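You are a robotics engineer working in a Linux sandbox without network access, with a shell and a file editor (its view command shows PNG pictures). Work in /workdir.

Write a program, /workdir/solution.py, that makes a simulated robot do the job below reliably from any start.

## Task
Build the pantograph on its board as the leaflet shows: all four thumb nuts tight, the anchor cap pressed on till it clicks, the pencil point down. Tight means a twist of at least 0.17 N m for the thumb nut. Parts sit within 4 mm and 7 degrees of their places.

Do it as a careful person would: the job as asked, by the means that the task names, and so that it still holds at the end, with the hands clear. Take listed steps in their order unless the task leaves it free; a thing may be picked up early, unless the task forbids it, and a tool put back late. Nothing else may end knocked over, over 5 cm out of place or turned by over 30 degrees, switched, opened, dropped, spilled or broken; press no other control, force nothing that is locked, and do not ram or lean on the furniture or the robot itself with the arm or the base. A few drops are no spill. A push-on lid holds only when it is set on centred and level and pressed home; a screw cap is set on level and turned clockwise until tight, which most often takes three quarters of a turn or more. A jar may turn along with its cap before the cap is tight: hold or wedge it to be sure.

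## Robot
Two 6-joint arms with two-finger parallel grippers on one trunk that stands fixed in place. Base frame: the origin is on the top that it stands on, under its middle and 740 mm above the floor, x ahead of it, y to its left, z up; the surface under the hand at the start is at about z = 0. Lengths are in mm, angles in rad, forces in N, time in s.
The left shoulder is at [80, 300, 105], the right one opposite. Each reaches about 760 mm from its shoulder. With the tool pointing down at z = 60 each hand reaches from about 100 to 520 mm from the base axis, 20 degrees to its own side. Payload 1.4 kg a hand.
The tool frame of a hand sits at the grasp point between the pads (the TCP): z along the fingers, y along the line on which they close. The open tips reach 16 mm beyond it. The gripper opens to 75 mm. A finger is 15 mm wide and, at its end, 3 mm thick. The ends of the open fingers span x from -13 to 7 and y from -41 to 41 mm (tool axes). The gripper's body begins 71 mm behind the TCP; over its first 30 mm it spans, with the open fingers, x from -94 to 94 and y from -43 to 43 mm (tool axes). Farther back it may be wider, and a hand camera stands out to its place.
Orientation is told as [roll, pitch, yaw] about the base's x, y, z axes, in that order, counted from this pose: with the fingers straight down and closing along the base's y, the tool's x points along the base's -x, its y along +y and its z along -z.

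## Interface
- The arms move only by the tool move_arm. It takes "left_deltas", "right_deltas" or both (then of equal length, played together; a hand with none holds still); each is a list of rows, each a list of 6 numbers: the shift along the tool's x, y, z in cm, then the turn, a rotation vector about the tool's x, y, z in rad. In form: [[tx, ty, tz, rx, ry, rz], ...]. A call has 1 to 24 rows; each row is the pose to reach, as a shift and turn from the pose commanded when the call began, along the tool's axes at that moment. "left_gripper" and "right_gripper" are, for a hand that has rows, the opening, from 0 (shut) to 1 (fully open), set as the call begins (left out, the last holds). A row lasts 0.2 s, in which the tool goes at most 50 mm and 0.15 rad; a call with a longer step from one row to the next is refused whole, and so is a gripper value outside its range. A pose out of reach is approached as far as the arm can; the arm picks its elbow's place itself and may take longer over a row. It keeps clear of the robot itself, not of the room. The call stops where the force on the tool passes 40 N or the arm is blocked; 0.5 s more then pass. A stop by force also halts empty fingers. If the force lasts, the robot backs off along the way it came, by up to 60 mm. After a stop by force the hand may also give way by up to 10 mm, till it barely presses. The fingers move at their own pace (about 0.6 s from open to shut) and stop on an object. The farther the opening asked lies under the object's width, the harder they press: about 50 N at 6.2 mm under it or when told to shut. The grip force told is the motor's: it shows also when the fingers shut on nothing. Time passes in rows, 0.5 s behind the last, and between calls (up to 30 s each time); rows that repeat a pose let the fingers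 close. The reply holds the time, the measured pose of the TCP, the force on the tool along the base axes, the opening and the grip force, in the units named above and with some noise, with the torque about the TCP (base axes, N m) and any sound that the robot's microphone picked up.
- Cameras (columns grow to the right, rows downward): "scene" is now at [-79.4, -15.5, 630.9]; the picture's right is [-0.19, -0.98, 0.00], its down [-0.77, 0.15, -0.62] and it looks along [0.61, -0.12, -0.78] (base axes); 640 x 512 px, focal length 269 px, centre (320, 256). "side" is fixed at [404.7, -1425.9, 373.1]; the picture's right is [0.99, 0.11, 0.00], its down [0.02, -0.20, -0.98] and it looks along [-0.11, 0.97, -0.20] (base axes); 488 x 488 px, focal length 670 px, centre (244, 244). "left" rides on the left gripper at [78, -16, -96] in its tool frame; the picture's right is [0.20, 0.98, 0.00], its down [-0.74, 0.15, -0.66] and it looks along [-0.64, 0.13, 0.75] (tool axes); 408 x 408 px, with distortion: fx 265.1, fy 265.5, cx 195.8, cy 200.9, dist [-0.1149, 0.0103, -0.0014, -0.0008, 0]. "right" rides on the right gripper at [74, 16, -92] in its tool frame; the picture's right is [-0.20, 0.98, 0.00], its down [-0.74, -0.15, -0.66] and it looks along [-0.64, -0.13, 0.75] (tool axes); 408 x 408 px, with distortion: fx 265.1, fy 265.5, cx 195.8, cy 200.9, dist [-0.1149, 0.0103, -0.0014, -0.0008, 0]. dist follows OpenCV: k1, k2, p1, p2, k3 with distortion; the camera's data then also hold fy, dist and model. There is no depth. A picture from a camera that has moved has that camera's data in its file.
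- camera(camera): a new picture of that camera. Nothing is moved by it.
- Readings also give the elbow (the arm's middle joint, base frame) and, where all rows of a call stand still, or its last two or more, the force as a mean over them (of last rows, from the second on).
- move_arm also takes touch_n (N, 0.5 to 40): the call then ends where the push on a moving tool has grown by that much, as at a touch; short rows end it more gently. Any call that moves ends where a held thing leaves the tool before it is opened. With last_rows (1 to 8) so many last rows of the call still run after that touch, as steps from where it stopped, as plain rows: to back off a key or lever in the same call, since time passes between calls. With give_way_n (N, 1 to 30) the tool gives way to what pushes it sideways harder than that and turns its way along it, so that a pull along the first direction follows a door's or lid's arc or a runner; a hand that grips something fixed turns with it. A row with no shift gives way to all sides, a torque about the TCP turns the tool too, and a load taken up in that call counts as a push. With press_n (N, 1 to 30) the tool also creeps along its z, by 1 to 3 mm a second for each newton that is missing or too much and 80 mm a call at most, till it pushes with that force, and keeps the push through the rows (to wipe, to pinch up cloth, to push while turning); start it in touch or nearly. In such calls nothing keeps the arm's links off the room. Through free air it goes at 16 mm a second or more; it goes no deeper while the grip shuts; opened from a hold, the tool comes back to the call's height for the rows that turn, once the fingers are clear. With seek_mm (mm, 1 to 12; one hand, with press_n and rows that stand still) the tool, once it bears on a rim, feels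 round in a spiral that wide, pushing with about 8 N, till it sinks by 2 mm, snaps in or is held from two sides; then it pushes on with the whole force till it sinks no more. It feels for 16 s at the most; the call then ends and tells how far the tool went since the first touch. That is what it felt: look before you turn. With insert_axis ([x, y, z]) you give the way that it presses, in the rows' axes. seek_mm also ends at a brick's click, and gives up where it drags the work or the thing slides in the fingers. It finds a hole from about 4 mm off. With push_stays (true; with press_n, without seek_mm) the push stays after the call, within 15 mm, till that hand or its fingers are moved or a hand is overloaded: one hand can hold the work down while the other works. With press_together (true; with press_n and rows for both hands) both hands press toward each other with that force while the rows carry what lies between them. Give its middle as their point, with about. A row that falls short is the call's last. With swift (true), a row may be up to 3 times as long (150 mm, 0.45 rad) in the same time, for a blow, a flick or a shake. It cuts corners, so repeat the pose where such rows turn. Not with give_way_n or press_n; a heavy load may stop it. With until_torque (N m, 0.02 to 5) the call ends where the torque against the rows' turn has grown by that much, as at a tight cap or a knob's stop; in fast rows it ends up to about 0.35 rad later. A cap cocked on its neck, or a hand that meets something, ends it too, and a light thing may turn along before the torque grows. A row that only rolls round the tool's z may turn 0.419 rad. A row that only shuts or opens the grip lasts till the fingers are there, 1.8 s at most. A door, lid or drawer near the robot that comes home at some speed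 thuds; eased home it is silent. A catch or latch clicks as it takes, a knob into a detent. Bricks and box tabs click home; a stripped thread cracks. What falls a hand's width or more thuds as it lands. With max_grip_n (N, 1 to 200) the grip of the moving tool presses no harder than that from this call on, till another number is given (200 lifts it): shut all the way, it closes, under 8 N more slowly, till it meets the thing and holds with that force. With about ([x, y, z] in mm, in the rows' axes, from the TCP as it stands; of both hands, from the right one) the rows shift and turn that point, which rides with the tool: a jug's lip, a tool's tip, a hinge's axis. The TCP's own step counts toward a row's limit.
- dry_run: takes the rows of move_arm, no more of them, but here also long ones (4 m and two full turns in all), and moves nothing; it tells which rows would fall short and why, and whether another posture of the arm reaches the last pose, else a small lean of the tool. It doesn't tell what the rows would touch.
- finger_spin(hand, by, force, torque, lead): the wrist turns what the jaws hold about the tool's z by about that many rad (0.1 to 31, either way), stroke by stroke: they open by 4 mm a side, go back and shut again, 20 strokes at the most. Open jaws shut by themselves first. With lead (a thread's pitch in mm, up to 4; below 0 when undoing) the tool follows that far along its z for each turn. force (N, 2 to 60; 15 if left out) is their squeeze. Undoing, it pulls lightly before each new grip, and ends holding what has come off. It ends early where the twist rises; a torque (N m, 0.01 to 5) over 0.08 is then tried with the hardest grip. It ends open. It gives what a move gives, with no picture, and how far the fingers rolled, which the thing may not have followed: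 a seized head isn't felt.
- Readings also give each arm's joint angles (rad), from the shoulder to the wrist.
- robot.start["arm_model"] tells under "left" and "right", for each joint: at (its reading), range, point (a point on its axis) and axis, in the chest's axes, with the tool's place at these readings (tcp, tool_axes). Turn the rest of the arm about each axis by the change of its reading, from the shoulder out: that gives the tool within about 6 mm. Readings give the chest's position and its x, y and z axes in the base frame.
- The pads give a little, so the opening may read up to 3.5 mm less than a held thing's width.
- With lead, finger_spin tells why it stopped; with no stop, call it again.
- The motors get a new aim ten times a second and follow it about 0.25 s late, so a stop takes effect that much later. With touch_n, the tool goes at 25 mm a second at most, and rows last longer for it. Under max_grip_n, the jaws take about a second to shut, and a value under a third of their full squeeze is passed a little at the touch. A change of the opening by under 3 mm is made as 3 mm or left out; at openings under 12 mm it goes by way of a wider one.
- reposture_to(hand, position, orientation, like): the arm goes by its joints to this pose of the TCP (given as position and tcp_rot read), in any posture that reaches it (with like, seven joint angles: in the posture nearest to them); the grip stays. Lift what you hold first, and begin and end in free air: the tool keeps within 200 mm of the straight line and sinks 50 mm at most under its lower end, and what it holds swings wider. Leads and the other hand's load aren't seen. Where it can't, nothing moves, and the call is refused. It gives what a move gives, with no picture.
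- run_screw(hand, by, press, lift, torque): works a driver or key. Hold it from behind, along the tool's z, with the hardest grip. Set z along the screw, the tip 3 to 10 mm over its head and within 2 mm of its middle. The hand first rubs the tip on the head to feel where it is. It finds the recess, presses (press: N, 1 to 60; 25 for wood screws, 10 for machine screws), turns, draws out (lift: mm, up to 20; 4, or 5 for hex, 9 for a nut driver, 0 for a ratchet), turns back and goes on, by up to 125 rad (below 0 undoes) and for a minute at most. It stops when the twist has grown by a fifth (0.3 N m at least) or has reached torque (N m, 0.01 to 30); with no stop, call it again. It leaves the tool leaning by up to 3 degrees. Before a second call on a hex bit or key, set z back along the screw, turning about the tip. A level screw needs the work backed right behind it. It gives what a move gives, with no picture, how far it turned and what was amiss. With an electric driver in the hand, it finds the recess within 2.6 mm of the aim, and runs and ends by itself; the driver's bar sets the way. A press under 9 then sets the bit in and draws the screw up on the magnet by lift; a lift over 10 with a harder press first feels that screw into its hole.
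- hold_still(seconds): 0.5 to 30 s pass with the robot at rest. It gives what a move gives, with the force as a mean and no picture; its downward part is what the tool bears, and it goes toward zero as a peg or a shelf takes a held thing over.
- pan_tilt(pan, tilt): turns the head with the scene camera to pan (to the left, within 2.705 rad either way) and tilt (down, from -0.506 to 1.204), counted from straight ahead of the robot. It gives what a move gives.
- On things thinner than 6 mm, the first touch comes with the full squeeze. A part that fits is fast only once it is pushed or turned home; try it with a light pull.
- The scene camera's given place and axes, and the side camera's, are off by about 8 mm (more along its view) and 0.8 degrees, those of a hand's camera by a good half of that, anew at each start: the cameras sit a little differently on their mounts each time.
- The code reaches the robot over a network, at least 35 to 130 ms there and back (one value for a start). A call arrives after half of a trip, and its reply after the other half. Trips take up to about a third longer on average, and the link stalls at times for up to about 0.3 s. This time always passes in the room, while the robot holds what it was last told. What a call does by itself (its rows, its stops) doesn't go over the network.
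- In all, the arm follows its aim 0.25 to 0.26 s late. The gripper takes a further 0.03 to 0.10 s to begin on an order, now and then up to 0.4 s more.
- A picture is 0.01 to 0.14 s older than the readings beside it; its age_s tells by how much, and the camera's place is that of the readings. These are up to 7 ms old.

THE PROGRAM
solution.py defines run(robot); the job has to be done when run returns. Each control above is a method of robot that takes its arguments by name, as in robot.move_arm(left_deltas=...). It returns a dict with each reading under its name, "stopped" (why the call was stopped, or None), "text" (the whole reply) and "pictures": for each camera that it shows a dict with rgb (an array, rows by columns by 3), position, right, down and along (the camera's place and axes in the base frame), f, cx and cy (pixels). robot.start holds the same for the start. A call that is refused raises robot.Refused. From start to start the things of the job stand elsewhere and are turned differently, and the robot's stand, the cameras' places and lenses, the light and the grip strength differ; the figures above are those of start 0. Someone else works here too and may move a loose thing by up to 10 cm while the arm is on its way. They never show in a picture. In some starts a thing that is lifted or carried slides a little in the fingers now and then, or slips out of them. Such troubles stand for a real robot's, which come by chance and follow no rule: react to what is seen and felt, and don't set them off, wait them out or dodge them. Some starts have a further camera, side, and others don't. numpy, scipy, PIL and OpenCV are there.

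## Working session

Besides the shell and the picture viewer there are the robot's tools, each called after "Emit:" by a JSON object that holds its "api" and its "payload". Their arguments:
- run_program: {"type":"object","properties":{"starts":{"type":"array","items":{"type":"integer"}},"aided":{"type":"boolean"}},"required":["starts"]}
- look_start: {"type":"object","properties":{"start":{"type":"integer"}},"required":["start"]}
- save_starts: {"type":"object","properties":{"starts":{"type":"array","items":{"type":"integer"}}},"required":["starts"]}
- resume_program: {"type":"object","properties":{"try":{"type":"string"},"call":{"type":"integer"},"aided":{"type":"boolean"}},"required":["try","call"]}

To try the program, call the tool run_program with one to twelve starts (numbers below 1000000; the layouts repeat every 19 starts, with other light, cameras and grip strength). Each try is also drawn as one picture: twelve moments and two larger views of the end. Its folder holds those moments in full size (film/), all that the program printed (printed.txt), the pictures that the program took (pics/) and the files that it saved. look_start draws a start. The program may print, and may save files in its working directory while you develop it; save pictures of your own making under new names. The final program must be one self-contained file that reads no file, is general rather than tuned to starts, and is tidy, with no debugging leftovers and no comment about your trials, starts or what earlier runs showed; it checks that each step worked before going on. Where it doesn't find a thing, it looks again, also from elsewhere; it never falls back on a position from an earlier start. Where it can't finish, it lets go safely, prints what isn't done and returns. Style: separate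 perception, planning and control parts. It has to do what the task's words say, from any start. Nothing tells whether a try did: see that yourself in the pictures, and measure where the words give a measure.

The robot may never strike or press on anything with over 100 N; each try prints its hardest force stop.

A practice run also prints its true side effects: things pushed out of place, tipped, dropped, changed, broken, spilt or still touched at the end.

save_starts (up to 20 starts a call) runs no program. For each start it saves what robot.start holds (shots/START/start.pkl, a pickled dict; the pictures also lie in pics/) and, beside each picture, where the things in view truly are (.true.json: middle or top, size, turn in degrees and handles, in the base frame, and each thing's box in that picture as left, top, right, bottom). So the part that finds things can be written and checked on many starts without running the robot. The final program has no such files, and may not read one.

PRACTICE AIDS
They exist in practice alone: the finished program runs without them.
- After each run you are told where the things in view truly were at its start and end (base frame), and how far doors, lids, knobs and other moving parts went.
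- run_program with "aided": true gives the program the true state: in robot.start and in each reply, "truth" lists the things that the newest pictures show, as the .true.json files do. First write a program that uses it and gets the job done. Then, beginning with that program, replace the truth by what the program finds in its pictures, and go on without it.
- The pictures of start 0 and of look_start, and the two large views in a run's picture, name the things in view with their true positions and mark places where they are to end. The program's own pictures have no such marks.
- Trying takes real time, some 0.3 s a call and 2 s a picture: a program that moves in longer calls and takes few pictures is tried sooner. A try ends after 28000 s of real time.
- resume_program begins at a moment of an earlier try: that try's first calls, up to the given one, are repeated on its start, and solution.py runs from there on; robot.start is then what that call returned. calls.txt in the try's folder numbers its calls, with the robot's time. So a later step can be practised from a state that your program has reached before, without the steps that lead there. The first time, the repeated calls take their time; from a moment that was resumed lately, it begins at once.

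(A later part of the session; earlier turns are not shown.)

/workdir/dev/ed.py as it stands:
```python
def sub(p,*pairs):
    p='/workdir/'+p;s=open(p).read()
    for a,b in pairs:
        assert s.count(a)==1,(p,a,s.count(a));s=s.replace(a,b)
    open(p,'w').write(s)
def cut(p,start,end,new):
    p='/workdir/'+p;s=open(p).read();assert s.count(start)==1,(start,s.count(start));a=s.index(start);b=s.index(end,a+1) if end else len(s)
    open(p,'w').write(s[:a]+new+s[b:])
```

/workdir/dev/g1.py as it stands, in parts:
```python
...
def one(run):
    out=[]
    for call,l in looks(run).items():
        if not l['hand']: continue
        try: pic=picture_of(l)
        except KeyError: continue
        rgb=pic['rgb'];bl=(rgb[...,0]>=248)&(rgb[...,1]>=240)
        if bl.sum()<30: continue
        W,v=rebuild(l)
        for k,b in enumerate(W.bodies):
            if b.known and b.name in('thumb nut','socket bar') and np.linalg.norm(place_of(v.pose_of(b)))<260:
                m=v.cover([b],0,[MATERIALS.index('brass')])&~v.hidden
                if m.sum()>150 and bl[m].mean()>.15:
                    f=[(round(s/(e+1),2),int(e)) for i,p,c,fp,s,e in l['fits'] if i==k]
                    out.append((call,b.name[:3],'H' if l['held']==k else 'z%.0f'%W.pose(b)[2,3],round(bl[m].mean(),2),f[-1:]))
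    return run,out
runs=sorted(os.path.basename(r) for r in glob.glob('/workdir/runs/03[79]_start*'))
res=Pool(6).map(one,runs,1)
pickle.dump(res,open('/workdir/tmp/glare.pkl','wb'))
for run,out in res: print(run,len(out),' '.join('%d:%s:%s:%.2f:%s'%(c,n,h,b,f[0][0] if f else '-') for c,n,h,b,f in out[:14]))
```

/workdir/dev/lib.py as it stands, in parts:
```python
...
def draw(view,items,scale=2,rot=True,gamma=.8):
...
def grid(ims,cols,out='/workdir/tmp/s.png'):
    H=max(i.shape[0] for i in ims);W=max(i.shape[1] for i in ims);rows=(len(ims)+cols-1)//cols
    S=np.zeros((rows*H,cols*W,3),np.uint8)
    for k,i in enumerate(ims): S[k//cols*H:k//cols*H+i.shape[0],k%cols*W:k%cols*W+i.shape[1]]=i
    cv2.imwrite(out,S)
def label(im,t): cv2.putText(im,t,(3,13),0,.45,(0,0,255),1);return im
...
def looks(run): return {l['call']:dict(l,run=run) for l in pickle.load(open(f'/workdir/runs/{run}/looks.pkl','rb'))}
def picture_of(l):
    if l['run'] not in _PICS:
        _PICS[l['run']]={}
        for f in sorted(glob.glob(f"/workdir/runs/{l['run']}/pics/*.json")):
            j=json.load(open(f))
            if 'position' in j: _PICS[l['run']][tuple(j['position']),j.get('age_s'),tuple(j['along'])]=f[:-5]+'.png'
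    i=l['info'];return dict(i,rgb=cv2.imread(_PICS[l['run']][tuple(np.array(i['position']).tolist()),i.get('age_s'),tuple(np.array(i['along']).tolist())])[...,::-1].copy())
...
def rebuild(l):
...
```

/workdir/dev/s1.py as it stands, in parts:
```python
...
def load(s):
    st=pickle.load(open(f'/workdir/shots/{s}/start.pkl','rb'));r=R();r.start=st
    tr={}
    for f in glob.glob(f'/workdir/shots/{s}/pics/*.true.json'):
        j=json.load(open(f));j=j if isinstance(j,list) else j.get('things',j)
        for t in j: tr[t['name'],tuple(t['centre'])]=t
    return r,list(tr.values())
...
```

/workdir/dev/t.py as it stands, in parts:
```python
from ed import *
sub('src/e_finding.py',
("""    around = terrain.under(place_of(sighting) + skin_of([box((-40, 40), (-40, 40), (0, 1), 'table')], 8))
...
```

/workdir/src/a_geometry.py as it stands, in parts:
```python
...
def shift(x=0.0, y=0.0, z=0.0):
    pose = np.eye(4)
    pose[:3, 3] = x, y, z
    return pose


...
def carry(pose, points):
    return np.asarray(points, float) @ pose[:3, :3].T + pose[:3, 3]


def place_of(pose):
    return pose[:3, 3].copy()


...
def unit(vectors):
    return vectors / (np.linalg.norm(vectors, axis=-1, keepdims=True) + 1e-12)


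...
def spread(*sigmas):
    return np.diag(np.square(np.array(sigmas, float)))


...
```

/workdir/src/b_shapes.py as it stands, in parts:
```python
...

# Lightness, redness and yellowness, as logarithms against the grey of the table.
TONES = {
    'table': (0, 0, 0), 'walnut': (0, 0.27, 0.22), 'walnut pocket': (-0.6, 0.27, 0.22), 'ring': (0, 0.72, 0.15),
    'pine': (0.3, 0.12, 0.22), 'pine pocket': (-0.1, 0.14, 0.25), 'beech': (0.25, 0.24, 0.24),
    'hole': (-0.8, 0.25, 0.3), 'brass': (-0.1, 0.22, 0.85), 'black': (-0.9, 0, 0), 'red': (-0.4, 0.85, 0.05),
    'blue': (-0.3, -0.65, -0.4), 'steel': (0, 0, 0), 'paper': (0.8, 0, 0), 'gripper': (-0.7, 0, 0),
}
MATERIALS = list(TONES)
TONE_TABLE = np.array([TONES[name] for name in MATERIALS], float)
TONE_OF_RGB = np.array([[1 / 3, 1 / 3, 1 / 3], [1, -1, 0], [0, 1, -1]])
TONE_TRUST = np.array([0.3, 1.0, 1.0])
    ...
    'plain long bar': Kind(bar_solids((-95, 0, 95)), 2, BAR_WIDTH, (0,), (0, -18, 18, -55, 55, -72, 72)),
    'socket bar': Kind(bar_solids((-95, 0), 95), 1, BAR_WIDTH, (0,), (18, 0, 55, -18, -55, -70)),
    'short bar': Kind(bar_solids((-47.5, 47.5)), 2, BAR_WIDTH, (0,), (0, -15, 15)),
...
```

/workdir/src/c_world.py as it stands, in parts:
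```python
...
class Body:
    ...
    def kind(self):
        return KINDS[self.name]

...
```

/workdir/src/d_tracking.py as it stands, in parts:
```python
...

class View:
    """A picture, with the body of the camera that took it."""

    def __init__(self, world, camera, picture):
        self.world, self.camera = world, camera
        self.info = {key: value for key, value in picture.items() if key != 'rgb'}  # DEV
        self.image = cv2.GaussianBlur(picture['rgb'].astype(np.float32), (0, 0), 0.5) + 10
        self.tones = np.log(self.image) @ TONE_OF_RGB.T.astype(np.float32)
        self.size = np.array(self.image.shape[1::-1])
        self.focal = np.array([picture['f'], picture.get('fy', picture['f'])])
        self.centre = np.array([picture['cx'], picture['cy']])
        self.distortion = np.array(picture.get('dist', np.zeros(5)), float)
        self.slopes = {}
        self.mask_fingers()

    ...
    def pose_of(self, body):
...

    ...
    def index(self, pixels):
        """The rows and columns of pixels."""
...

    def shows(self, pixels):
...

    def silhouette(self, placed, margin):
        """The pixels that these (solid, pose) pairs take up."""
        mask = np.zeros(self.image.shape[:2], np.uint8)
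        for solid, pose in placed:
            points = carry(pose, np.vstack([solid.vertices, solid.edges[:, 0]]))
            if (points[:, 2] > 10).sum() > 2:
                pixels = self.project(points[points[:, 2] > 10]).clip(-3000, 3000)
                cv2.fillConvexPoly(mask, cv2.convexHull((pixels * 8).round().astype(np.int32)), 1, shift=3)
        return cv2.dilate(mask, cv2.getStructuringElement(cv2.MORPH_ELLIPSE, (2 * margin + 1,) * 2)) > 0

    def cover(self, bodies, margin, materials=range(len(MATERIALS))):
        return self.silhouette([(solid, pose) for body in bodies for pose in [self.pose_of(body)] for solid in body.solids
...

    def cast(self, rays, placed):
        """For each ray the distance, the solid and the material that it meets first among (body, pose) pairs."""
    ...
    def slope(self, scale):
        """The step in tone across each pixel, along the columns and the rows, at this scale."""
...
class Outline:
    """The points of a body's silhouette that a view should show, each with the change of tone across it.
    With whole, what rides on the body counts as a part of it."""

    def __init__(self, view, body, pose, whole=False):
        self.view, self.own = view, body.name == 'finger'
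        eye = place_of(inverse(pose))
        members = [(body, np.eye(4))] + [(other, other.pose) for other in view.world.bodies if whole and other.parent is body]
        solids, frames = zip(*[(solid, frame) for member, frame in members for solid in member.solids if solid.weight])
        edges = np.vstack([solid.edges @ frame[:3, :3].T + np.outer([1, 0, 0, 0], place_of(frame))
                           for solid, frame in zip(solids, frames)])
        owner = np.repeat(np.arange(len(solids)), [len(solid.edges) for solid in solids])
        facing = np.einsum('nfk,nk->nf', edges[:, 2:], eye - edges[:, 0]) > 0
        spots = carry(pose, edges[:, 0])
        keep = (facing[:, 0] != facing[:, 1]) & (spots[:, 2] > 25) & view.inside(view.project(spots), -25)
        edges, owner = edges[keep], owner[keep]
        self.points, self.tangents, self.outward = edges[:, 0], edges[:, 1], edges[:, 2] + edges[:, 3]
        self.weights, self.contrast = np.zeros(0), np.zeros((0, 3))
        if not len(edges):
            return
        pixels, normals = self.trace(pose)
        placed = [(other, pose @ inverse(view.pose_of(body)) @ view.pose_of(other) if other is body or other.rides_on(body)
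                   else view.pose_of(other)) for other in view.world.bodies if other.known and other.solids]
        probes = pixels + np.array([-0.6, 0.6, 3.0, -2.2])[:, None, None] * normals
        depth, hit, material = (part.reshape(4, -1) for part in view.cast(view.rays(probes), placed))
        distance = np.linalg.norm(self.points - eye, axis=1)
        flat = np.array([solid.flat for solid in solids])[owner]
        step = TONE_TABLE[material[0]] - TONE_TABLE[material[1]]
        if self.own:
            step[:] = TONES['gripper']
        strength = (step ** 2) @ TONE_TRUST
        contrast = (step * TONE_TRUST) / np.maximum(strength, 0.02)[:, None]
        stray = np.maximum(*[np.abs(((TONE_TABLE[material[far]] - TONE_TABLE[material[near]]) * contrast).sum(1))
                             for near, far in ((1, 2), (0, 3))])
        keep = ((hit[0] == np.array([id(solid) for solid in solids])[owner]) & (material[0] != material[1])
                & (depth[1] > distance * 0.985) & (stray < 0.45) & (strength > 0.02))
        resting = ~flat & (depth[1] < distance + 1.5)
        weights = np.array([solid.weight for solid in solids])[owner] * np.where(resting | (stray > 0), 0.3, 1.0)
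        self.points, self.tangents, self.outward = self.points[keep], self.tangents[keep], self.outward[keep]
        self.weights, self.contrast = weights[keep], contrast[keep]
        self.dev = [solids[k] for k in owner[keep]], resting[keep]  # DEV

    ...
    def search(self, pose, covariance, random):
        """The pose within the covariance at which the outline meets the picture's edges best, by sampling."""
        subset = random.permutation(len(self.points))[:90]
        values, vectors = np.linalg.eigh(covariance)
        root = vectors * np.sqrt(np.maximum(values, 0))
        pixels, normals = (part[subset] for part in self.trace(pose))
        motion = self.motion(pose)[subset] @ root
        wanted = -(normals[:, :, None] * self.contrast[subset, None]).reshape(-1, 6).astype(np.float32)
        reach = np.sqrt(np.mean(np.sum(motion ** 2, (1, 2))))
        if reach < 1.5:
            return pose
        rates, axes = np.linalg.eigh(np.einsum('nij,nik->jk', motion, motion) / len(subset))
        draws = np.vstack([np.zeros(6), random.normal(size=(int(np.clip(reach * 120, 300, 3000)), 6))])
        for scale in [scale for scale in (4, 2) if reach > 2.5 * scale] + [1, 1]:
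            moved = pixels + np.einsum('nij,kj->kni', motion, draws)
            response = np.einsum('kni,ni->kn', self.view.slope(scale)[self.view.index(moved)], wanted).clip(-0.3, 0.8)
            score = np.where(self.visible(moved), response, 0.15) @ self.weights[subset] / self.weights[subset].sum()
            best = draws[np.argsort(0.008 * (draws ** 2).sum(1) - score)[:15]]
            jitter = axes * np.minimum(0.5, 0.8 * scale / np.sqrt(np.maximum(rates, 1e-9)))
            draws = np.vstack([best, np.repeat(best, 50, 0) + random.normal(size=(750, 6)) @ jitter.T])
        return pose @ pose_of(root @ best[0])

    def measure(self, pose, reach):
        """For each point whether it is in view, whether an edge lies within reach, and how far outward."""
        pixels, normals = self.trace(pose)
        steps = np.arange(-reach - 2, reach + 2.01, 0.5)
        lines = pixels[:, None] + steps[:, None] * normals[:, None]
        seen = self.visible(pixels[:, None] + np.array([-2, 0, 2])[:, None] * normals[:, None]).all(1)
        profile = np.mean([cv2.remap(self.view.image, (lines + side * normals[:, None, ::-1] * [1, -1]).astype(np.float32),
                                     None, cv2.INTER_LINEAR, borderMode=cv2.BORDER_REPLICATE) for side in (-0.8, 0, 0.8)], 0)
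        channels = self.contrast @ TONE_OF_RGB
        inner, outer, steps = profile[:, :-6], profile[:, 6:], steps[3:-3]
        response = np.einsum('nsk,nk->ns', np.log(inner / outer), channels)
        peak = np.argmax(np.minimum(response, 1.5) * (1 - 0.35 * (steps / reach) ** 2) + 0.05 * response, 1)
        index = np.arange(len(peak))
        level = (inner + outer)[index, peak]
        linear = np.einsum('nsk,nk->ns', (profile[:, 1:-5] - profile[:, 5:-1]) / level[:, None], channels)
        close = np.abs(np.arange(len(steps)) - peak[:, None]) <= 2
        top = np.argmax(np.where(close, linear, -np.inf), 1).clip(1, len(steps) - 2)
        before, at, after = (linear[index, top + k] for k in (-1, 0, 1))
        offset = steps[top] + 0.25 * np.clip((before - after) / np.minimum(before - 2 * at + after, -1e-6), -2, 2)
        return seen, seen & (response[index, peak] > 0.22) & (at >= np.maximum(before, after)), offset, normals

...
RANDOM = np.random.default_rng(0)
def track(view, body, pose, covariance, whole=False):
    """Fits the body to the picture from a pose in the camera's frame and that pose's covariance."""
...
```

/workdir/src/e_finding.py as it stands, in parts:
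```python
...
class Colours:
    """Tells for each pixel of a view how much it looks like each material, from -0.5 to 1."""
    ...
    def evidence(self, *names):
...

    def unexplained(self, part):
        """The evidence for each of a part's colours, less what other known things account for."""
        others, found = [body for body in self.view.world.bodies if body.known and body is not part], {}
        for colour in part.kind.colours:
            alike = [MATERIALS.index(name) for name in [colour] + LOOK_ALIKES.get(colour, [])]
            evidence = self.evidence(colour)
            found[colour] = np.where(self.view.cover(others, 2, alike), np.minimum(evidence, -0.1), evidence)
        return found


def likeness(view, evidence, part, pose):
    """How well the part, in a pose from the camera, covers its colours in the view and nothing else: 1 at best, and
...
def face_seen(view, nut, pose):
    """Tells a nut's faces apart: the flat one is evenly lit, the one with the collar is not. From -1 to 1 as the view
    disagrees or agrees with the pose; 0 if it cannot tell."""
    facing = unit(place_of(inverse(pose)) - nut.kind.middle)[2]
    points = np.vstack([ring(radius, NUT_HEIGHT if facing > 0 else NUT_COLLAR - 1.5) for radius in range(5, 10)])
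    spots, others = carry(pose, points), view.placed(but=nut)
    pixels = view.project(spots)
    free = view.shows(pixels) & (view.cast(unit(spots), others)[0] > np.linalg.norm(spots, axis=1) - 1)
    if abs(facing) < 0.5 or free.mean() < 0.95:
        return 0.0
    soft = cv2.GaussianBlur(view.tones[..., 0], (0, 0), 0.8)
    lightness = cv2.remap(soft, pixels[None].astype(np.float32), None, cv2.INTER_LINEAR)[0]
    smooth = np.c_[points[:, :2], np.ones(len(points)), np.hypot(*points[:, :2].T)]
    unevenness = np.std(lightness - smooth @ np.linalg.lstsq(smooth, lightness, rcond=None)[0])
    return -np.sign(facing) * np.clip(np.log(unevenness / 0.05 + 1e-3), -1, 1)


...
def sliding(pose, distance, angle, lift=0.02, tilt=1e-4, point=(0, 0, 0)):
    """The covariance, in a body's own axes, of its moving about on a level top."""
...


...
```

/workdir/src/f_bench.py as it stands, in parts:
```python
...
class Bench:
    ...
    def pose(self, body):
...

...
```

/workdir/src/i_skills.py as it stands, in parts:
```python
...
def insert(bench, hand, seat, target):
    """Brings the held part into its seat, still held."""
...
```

```bash
cd /workdir/dev; cat > g2.py <<'E'
from lib import *
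res=pickle.load(open('/workdir/tmp/glare.pkl','rb'));ims=[]
for run,out in res:
    L=looks(run);out=sorted([o for o in out if o[1]=='thu'],key=lambda o:-o[3])
    for o in out[:1]+out[len(out)//2:len(out)//2+1]+out[-1:]:
        l=L[o[0]];W,v=rebuild(l);rgb=picture_of(l)['rgb'];bl=(rgb[...,0]>=248)&(rgb[...,1]>=240)
        ms=[v.cover([b],0,[MATERIALS.index('brass')])&~v.hidden for b in W.bodies if b.known and b.name=='thumb nut']
        m=max(ms,key=lambda m:(m&bl).sum());r,c=np.argwhere(m).mean(0).astype(int)
        ev=Colours(v).evidence('brass')
        p=np.pad(rgb,((45,45),(45,45),(0,0)))[r:r+90,c:c+90,::-1];e=np.pad(ev,45)[r:r+90,c:c+90]
        e=np.dstack([((e+.5)/1.5*255).astype(np.uint8)]*3);q=p.astype(int);e[(q[...,2]>=248)&(q[...,1]>=240)]=(255,0,0);e[(q[...,2]>=240)&(q[...,1]>=215)&(e[...,1]<100)&(e[...,0]!=255)]=(0,0,255)
        ims.append(label(cv2.resize(np.hstack([p,e]),None,fx=1.6,fy=1.6,interpolation=cv2.INTER_NEAREST),run[9:]+' %d %s'%(o[0],np.median(rgb[m&bl],0).astype(int))))
grid(ims,6)
E
python3 g2.py
```

```text
(no output)
```

View /workdir/tmp/s.png

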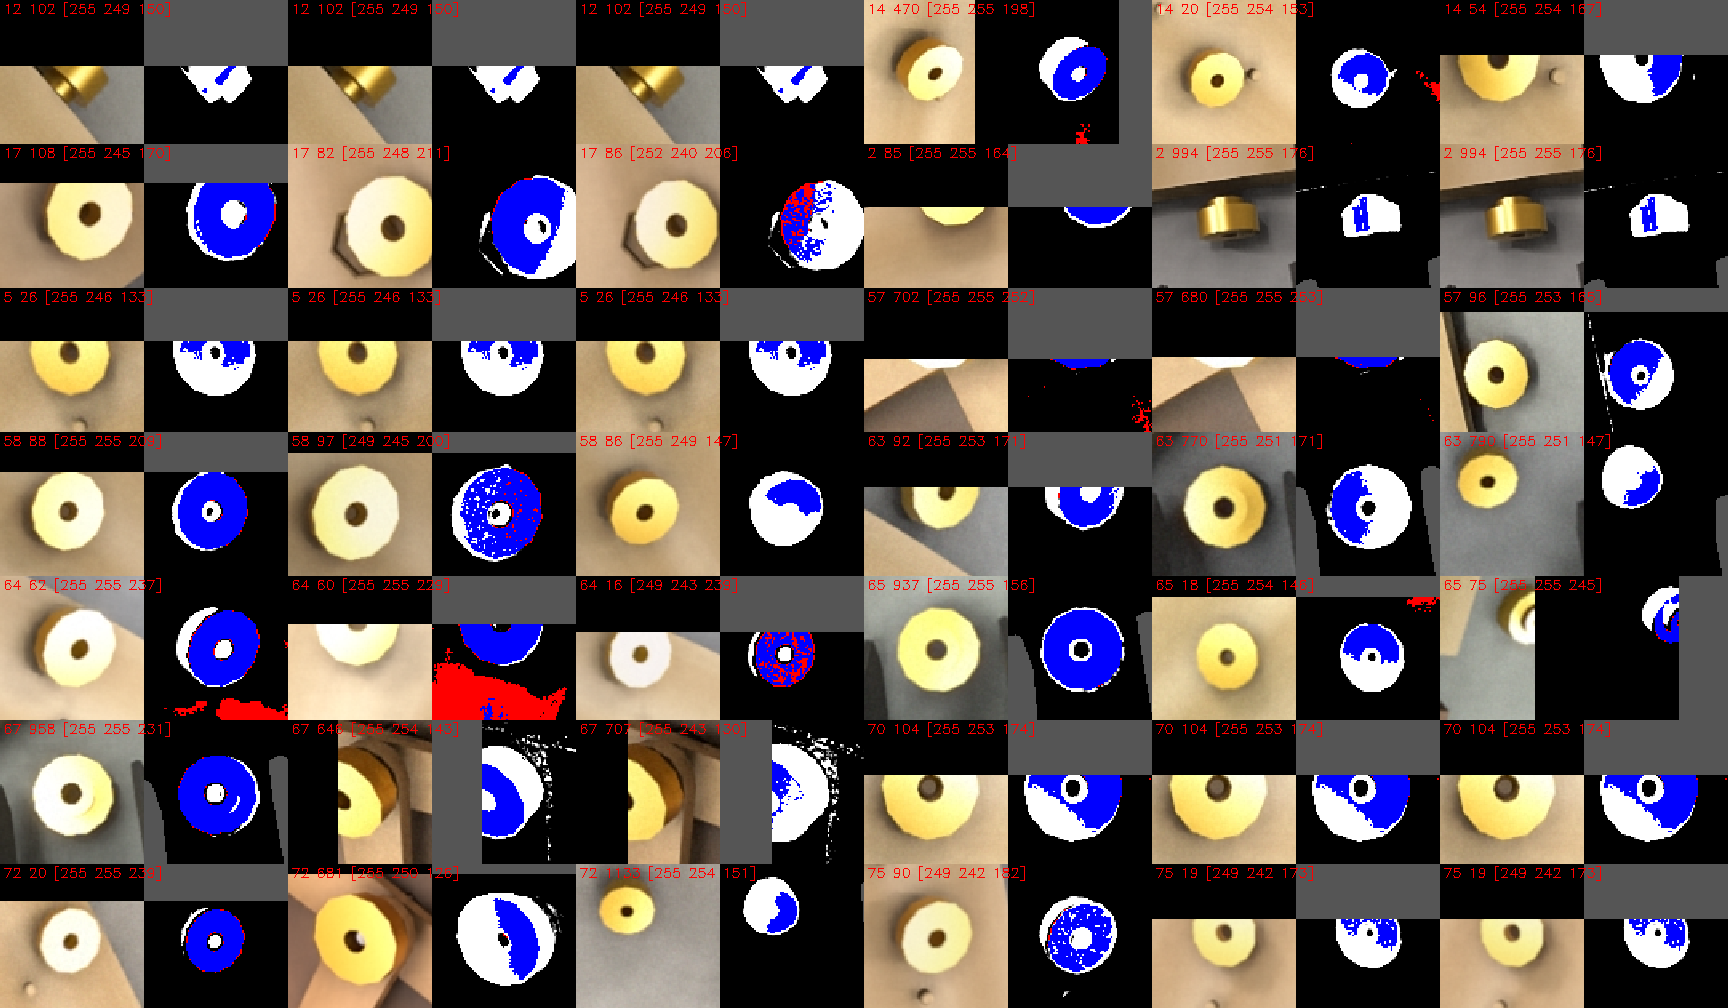

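```bash
cd /workdir/dev; cat > g3.py <<'E'
from lib import *
from multiprocessing import Pool
def grown(mask,m): return cv2.dilate(mask.astype(np.uint8),cv2.getStructuringElement(cv2.MORPH_ELLIPSE,(2*m+1,)*2))>0
def one(run):
    out=[]
    for call,l in list(looks(run).items())[::2]:
        if not l['hand']: continue
        try: pic=picture_of(l)
        except KeyError: continue
        rgb=cv2.GaussianBlur(pic['rgb'].astype(np.float32),(0,0),.5);bl=(rgb[...,:2]>(228,220)).all(-1)
        n,lab,st,_=cv2.connectedComponentsWithStats(bl.astype(np.uint8))
        ks=[k for k in range(1,n) if 60<st[k,4]<9000]
        if not ks: continue
        W,v=rebuild(l);kn=[b for b in W.bodies if b.known]
        brass=v.cover(kn,3,[MATERIALS.index('brass')]);paper=v.cover(kn,6,[MATERIALS.index('paper')])
        for k in ks:
            s=lab==k;rim=grown(s,4)&~grown(s,2);G=rgb[...,1];g=np.median(G[s])
            out.append((run,call,st[k,4],brass[s].mean(),paper[s].mean(),np.percentile(G[rim],[15,30,50])/g,np.median(rgb[s],0),np.argwhere(s).mean(0),s.sum()/cv2.contourArea(cv2.convexHull(np.argwhere(s).astype(np.int32)))if st[k,2]>2 and st[k,3]>2 else 1,cv2.minAreaRect(np.argwhere(s).astype(np.int32))[1]))
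    return out
runs=sorted(os.path.basename(r) for r in glob.glob('/workdir/runs/03[79]_start*'))
res=sum(Pool(2).map(one,runs,1),[])
pickle.dump(res,open('/workdir/tmp/spots.pkl','wb'))
E
time python3 g3.py; cat > g4.py <<'E'
from lib import *
res=pickle.load(open('/workdir/tmp/spots.pkl','rb'))
T=[r for r in res if r[3]>.7];F=[r for r in res if r[3]<.3 and r[4]<.3];P=[r for r in res if r[3]<.3 and r[4]>=.3]
print(len(T),len(F),len(P))
Tw=[r for r in T if r[6][2]>170 and r[2]>150]
for i in range(3):
  for th in (.9,.85,.8,.75): print(i,th,'white brass %d/%d'%(sum(r[5][i]<th for r in Tw),len(Tw)),'false',sum(r[5][i]<th for r in F))
ims=[];FF=[r for r in F if r[5][1]<.85]
LL={}
for k in np.random.default_rng(0).permutation(len(FF))[:50]:
    r=FF[k]
    if r[0] not in LL: LL[r[0]]={c:{x:l[x] for x in('run','info')} for c,l in looks(r[0]).items()}
    rgb=picture_of(LL[r[0]][r[1]])['rgb'];y,x=r[7].astype(int);p=np.pad(rgb,((80,80),(80,80),(0,0)))[y:y+160,x:x+160,::-1].copy();cv2.circle(p,(80,80),2,(255,0,0),-1)
    ims.append(label(p,'%s %d a%d'%(r[0][9:],r[1],r[2])))
grid(ims,10)
E
python3 g4.py
```

```text
220 3210 5584
0 0.9 white brass 46/46 false 2656
0 0.85 white brass 46/46 false 2574
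0 0.8 white brass 46/46 false 2507
0 0.75 white brass 46/46 false 2415
1 0.9 white brass 46/46 false 2303
1 0.85 white brass 46/46 false 2091
1 0.8 white brass 46/46 false 1964
1 0.75 white brass 46/46 false 1831
2 0.9 white brass 44/46 false 1662
2 0.85 white brass 44/46 false 1337
2 0.8 white brass 42/46 false 1148
2 0.75 white brass 42/46 false 1020
real	0m49.522s
user	1m30.599s
sys	0m2.366s
```

View /workdir/tmp/s.png

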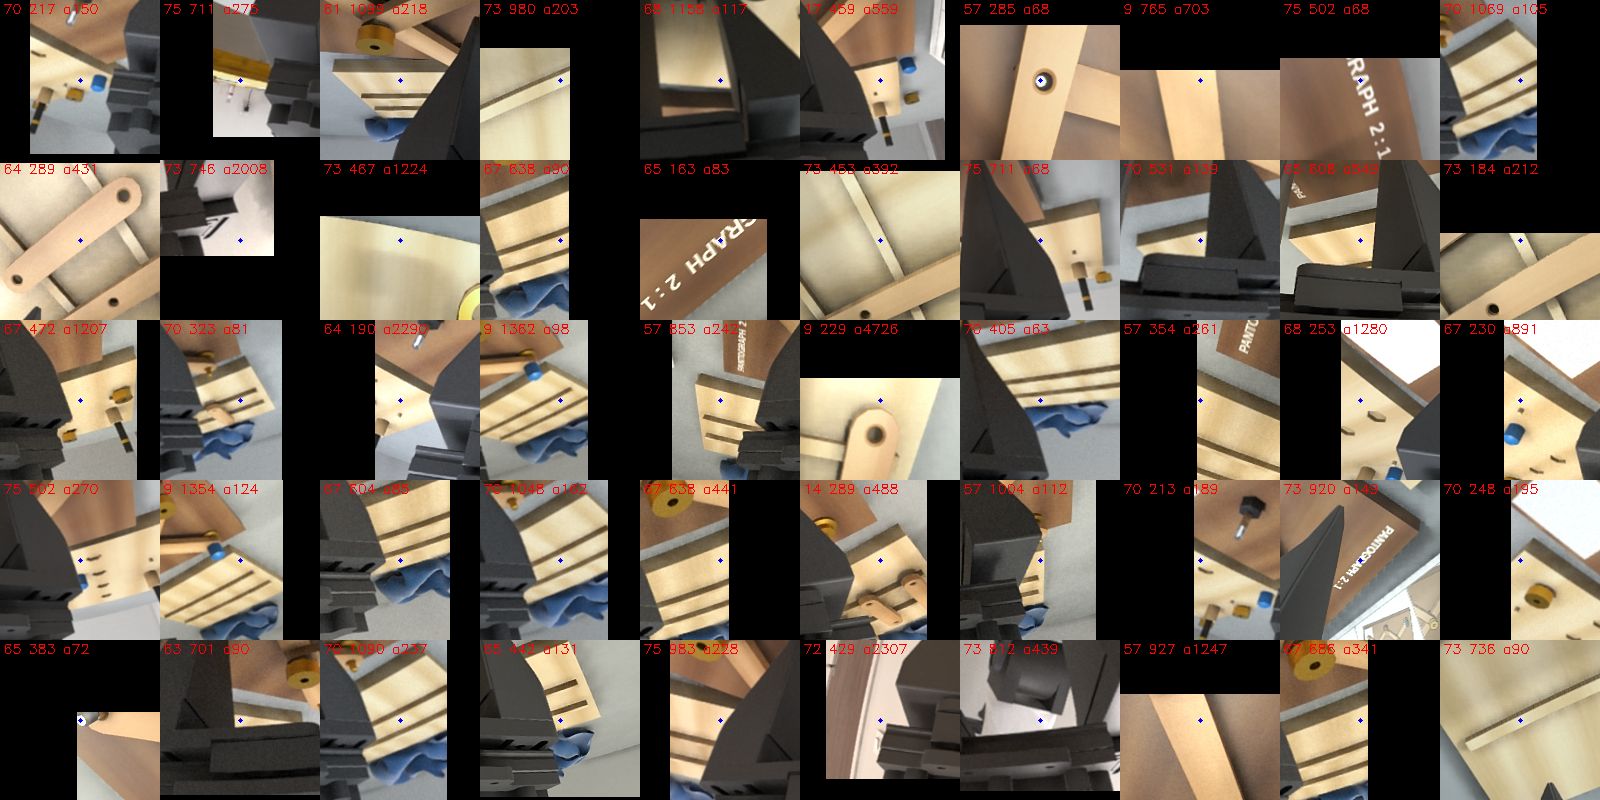

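```bash
cd /workdir/dev; cat > /tmp/e1.py <<'E'
import sys; sys.path.insert(0,'/workdir/dev')
from ed import *
sub('src/b_shapes.py',
("""TONE_OF_RGB =""","""GLARE_TABLE = np.array([(0.7, 0, 0.22) if name == 'brass' else TONES[name] for name in MATERIALS], float)
TONE_OF_RGB ="""),
("""# Lightness, redness and yellowness, as logarithms against the grey of the table.
""","""# Lightness, redness and yellowness, as logarithms against the grey of the table. Brass may glare and show white.
"""))
sub('src/d_tracking.py',
("""        self.slopes = {}
""","""        self.glare = widened((self.image[..., :2] > (238, 230)).all(-1) & (self.tones[..., 1] < 0.065), 2)
        self.slopes = {}
"""),
("""class View:
""","""def widened(mask, margin):
    return cv2.dilate(mask.astype(np.uint8), cv2.getStructuringElement(cv2.MORPH_ELLIPSE, (2 * margin + 1,) * 2)) > 0


class View:
"""),
("""        return cv2.dilate(mask, cv2.getStructuringElement(cv2.MORPH_ELLIPSE, (2 * margin + 1,) * 2)) > 0

    def cover""","""        return widened(mask, margin)

    def cover"""),
('''each with the change of tone across it.
    With whole,''','''each with the change of tone across it as it is
    without and with glare. With whole,'''),
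("np.zeros(0), np.zeros((0, 3))","np.zeros(0), np.zeros((2, 0, 3))"),
("""        step = TONE_TABLE[material[0]] - TONE_TABLE[material[1]]
""","""        step = np.array([table[material[0]] - table[material[1]] for table in (TONE_TABLE, GLARE_TABLE)])
"""),
("np.maximum(strength, 0.02)[:, None]","np.maximum(strength, 0.02)[..., None]"),
("TONE_TABLE[material[near]]) * contrast).sum(1))","TONE_TABLE[material[near]]) * contrast[0]).sum(1))"),
("(strength > 0.02))","(strength[0] > 0.02))"),
("weights[keep], contrast[keep]","weights[keep], contrast[:, keep]"),
("""        wanted = -(normals[:, :, None] * self.contrast[subset, None]).reshape(-1, 6).astype(np.float32)
""","""        wanted = -(normals[:, :, None] * self.contrast[:, subset, None]).reshape(2, -1, 6).astype(np.float32)
"""),
("""            response = np.einsum('kni,ni->kn', self.view.slope(scale)[self.view.index(moved)], wanted).clip(-0.3, 0.8)
""","""            index = self.view.index(moved)
            responses = np.einsum('kni,vni->vkn', self.view.slope(scale)[index], wanted).clip(-0.3, 0.8)
            response = np.where(self.view.glare[index], responses.max(0), responses[0])
"""),
("""        channels = self.contrast @ TONE_OF_RGB
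        inner, outer, steps = profile[:, :-6], profile[:, 6:], steps[3:-3]
        response = np.einsum('nsk,nk->ns', np.log(inner / outer), channels)
""","""        inner, outer, steps, index = profile[:, :-6], profile[:, 6:], steps[3:-3], np.arange(len(profile))
        responses = np.einsum('nsk,vnk->vns', np.log(inner / outer), self.contrast @ TONE_OF_RGB)
        responses[1] *= self.view.glare[self.view.index(lines[:, 3:-3])]
        glaring = responses.max(2).clip(0).argmax(0)
        response, channels = responses[glaring, index], self.contrast[glaring, index] @ TONE_OF_RGB
"""),
("""        index = np.arange(len(peak))
""",""))
sub('src/e_finding.py',
("""            evidence = self.evidence(colour)
            found""","""            evidence = self.evidence(colour)
            evidence[self.view.glare & (evidence < 0) & (colour == 'brass')] = 0
            found"""),
("""    free = view.shows(pixels) & (view.cast(unit(spots), others)[0] > np.linalg.norm(spots, axis=1) - 1)
    if abs(facing) < 0.5 or free.mean() < 0.95:""","""    free = view.shows(pixels) & (view.cast(unit(spots), others)[0] > np.linalg.norm(spots, axis=1) - 1)
    if abs(facing) < 0.5 or free.mean() < 0.95 or view.glare[view.index(pixels)].mean() > 0.3:"""))
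E
python3 /tmp/e1.py; cat > g5.py <<'E'
from lib import *
from multiprocessing import Pool
def one(run):
    out=[]
    for call,l in looks(run).items():
        if not l['hand']: continue
        fs=[f for f in l['fits'] if l['bodies'][f[0]][0] in('thumb nut','socket bar') and f[5]>12 and l['bodies'][f[0]][1] is not None]
        if not fs: continue
        try: pic=picture_of(l)
        except KeyError: continue
        if ((pic['rgb'][...,0]>228)&(pic['rgb'][...,1]>220)).sum()<50: continue
        W,v=rebuild(l)
        for i,p,c,fp,s,e in {f[0]:f for f in fs}.values():
            b=W.bodies[i];m=v.cover([b],3,[MATERIALS.index('brass')])&~v.hidden;g=v.glare[m].mean() if m.any() else 0
            if g<.03: continue
            G=v.glare;v.glare=G&False;f0=track(v,b,p,c);v.glare=G;f=track(v,b,p,c)
            d=lambda f:np.linalg.norm(carry(f.pose,b.kind.middle)-carry(v.pose_of(b),b.kind.middle))
            out.append((run,call,b.name[:3],g,f0.quality,f.quality,np.linalg.norm(carry(f.pose,b.kind.middle)-carry(f0.pose,b.kind.middle)),f.expected,likeness(v,Colours(v).unexplained(b),b,f.pose) if g>.3 else 9))
    return out
runs=sorted(os.path.basename(r) for r in glob.glob('/workdir/runs/03[79]_start*'))
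res=sum(Pool(2).map(one,runs,1),[])
pickle.dump(res,open('/workdir/tmp/g5.pkl','wb'))
for nm in('thu','soc'):
  for lo,hi in((.03,.1),(.1,.3),(.3,.5),(.5,1.1)):
    R=np.array([r[3:] for r in res if r[2]==nm and lo<=r[3]<hi])
    if len(R): print(nm,lo,len(R),'q0',np.percentile(R[:,1],[5,50]),'q1',np.percentile(R[:,2],[5,50]),'worse',(R[:,2]<R[:,1]-.1).sum(),'shift',np.percentile(R[:,3],[50,95,100]))
for r in res:
    if r[5]<.6 or r[5]<r[4]-.1 or r[8]<.3: print(r[0],r[1],r[2],np.array(r[3:]))
E
time python3 g5.py
```

```text
thu 0.03 26 q0 [0.09 0.76] q1 [0.09 0.75] worse 1 shift [0.   0.29 1.24]
thu 0.1 35 q0 [0.24 0.71] q1 [0.27 0.73] worse 0 shift [0.07 0.37 1.19]
thu 0.3 10 q0 [0.18 0.51] q1 [0.24 0.78] worse 2 shift [0.13 0.93 1.45]
thu 0.5 36 q0 [0.   0.42] q1 [0.   0.76] worse 0 shift [0.17 4.13 7.18]
soc 0.03 104 q0 [0.79 0.89] q1 [0.79 0.89] worse 0 shift [0.   0.03 0.08]
soc 0.1 113 q0 [0.75 0.84] q1 [0.75 0.86] worse 0 shift [0.01 0.08 0.27]
soc 0.3 48 q0 [0.43 0.84] q1 [0.47 0.86] worse 0 shift [0.03 0.32 0.77]
soc 0.5 50 q0 [0.   0.69] q1 [0.   0.81] worse 0 shift [0.09 1.18 2.17]
037_start12 646 thu [ 0.05  0.53  0.53  0.   23.9   9.  ]
037_start12 656 thu [ 0.08  0.46  0.46  0.   20.6   9.  ]
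037_start12 671 thu [ 0.22  0.34  0.38  0.32 12.9   9.  ]
037_start12 686 thu [ 0.14  0.6   0.6   0.01 17.9   9.  ]
037_start12 752 thu [ 0.07  0.35  0.35  0.   16.    9.  ]
037_start14 722 thu [ 0.25  0.48  0.53  0.08 42.8   9.  ]
037_start14 724 thu [ 0.24  0.37  0.39  0.49 45.    9.  ]
039_start57 545 soc [ 0.05  0.23  0.16  0.05 11.3   9.  ]
039_start57 734 thu [0.55 0.   0.   0.   0.    nan]
039_start57 800 thu [ 0.05  0.    0.    0.   23.6   9.  ]
039_start57 804 thu [ 0.05  0.48  0.5   0.1  45.    9.  ]
039_start57 807 thu [ 0.06  0.41  0.43  0.08 45.    9.  ]
039_start58 279 soc [ 0.13  0.    0.    0.   14.3   9.  ]
039_start58 1030 thu [0.09 0.   0.   0.   8.   9.  ]
039_start58 1032 thu [ 0.09  0.86  0.69  0.36 29.6   9.  ]
039_start58 1035 thu [ 0.11  0.49  0.47  0.08 44.    9.  ]
039_start61 649 thu [ 0.51  0.63  0.55  0.11 51.3   0.85]
039_start63 297 soc [0.44 0.   0.   0.   0.    nan]
039_start63 763 thu [0.2 0.  0.  0.  0.  9. ]
039_start63 774 thu [ 0.23  0.61  0.56  1.19 31.    9.  ]
039_start64 254 soc [0.77 0.   0.   0.   0.    nan]
039_start64 265 soc [ 0.76  0.    0.    0.   17.9  -1.  ]
039_start64 274 soc [0.76 0.   0.   0.   0.    nan]
039_start64 283 soc [0.75 0.   0.   0.   0.    nan]
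039_start64 294 soc [ 0.75  0.    0.    0.   15.2  -1.  ]
039_start64 303 soc [0.69 0.   0.   0.   0.    nan]
039_start64 314 soc [ 0.78  0.    0.    0.   15.6  -1.  ]
039_start65 930 thu [0.42 0.   0.   0.   0.    nan]
039_start65 955 thu [ 0.11  0.    0.    0.   15.6   9.  ]
039_start67 590 thu [ 0.35  0.64  0.54  0.08 27.    0.8 ]
039_start67 601 thu [ 0.5   0.63  0.59  0.02 26.    0.79]
039_start67 623 thu [ 0.54  0.48  0.48  0.16 26.    0.82]
039_start67 918 thu [0.8 0.  0.  0.  0.  nan]
039_start67 926 thu [0.77 0.   0.   0.   0.   0.1 ]
039_start67 934 thu [0.83 0.   0.   0.   0.    nan]
039_start67 943 thu [0.78 0.   0.   0.   0.    nan]
039_start67 954 thu [0.69 0.   0.   0.   0.   0.09]
039_start68 260 soc [0.14 0.   0.   0.   0.   9.  ]
039_start70 267 soc [ 0.69  0.    0.    0.    0.   -1.  ]
039_start70 290 soc [ 0.48  0.    0.    0.   13.5  -1.  ]
039_start72 681 thu [ 0.37  0.85  0.74  0.05 52.    0.86]
039_start72 890 soc [ 0.51  0.5   0.52  0.14 47.    0.75]
039_start72 892 soc [ 0.44  0.41  0.52  0.39 30.    0.76]
039_start72 895 soc [ 0.25  0.43  0.43  0.06 20.1   9.  ]
039_start72 897 soc [ 0.28  0.45  0.45  0.   19.1   9.  ]
039_start72 901 soc [ 0.41  0.46  0.45  0.09 30.    0.73]
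039_start72 1052 soc [ 0.34  0.87  0.87  0.   66.    0.12]
039_start73 458 soc [ 0.76  0.    0.    0.    9.3  -1.  ]
039_start75 266 soc [0.65 0.   0.   0.   0.    nan]
real	1m0.490s
user	1m47.900s
sys	0m2.875s
```

```bash
cd /workdir/dev; python3 - <<'E'
from ed import *
sub('src/d_tracking.py',("glaring = responses.max(2).clip(0).argmax(0)","glaring = (responses[0].max(1).clip(0) < responses[1].max(1).clip(0, 0.45)).astype(int)"))
E
cat > g6.py <<'E'
from lib import *
ims=[]
for run,calls in [('039_start64',[254,265]),('039_start67',[918,926,934,943,954,590,623]),('039_start57',[568,804,807,736]),('039_start61',[649]),('039_start72',[681,890,895]),('037_start14',[722,724]),('037_start12',[656,671]),('039_start70',[267]),('039_start65',[930]),('039_start58',[1035])]:
    L=looks(run)
    for c in calls:
        l=L[c];W,v=rebuild(l)
        bs=[b for b in W.bodies if b.known and b.name in('thumb nut','socket bar')]
        b=max(bs,key=lambda b:(v.cover([b],0,[MATERIALS.index('brass')])&~v.hidden&v.glare).sum())
        p=v.pose_of(b);cov=spread(1,1,1,.01,.01,.01);f=track(v,b,p,cov)
        qs=[track(v,b,p@shift(*RANDOM.normal(size=2)*3),sliding(W.pose(b),4,.05)+cov*.1) for _ in range(5)]
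        m=v.cover([b],0,[MATERIALS.index('brass')])&~v.hidden;r,cc=np.argwhere(m).mean(0).astype(int)*2
        im=np.pad(draw(v,[(b,f.pose)],2,False),((110,110),(110,110),(0,0)))[r:r+220,cc:cc+220].copy()
        lk=likeness(v,Colours(v).unexplained(b),b,f.pose)
        ims.append(label(im,'%s %d q%.2f l%.2f'%(run[9:],c,f.quality,lk)))
        print(run,c,b.name,'held' if l['held']==W.bodies.index(b) else '','q %.2f like %.2f'%(f.quality,lk),np.array([np.linalg.norm(place_of(q.pose)-place_of(f.pose)) for q in qs]))
grid(ims,8)
E
python3 g6.py
```

```text
039_start64 254 socket bar  q 0.64 like 0.66 [0.18 0.19 0.19 0.19 0.19]
039_start64 265 socket bar  q 0.70 like 0.77 [0.43 0.43 0.43 0.43 0.43]
039_start67 918 thumb nut  q 0.89 like 0.82 [0.15 0.16 0.15 0.15 0.16]
039_start67 926 thumb nut  q 0.86 like nan [0.12 0.14 0.13 0.11 0.13]
039_start67 934 thumb nut  q 0.93 like 0.84 [0.2  0.19 0.19 0.19 0.2 ]
039_start67 943 thumb nut  q 0.89 like 0.82 [0.04 0.05 0.05 0.05 0.06]
039_start67 954 thumb nut  q 0.90 like 0.88 [0.26 0.26 0.28 0.26 0.26]
039_start67 590 thumb nut  q 0.47 like 0.81 [0.4  0.38 0.72 0.4  0.39]
039_start67 623 thumb nut  q 0.57 like 0.83 [0.14 0.19 0.12 0.19 0.21]
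039_start57 568 thumb nut  q 0.88 like nan [0.09 0.06 0.02 0.07 0.02]
039_start57 804 thumb nut  q 0.43 like 0.88 [1.06 2.05 3.45 1.95 4.3 ]
039_start57 807 thumb nut  q 0.46 like 0.88 [0.65 2.94 2.53 0.69 2.61]
039_start57 736 thumb nut  q 0.87 like 0.86 [0.67 0.65 0.67 0.67 0.68]
039_start61 649 thumb nut  q 0.56 like 0.86 [0.23 0.28 0.27 0.26 0.17]
039_start72 681 thumb nut  q 0.87 like 0.86 [0.34 0.28 0.32 0.33 0.38]
039_start72 890 socket bar  q 0.79 like 0.75 [0.34 0.33 4.76 0.33 0.36]
039_start72 895 socket bar  q 0.88 like 0.81 [0.91 0.97 0.96 0.88 0.9 ]
037_start14 722 thumb nut  q 0.48 like 0.87 [4.62 1.2  2.6  1.67 1.85]
037_start14 724 thumb nut  q 0.39 like 0.87 [1.51 0.68 0.3  1.18 0.22]
037_start12 656 thumb nut  q 0.65 like 0.91 [1.11 0.89 0.87 0.93 1.04]
037_start12 671 thumb nut  q 0.49 like 0.94 [0.33 0.3  0.36 0.29 0.35]
039_start70 267 socket bar  q 0.96 like 0.91 [1.02 1.02 1.02 1.02 1.03]
039_start65 930 thumb nut  q 0.92 like 0.91 [0.38 0.38 0.38 0.39 0.39]
039_start58 1035 thumb nut  q 0.51 like 0.86 [4.86 2.9  7.04 1.88 4.38]
```

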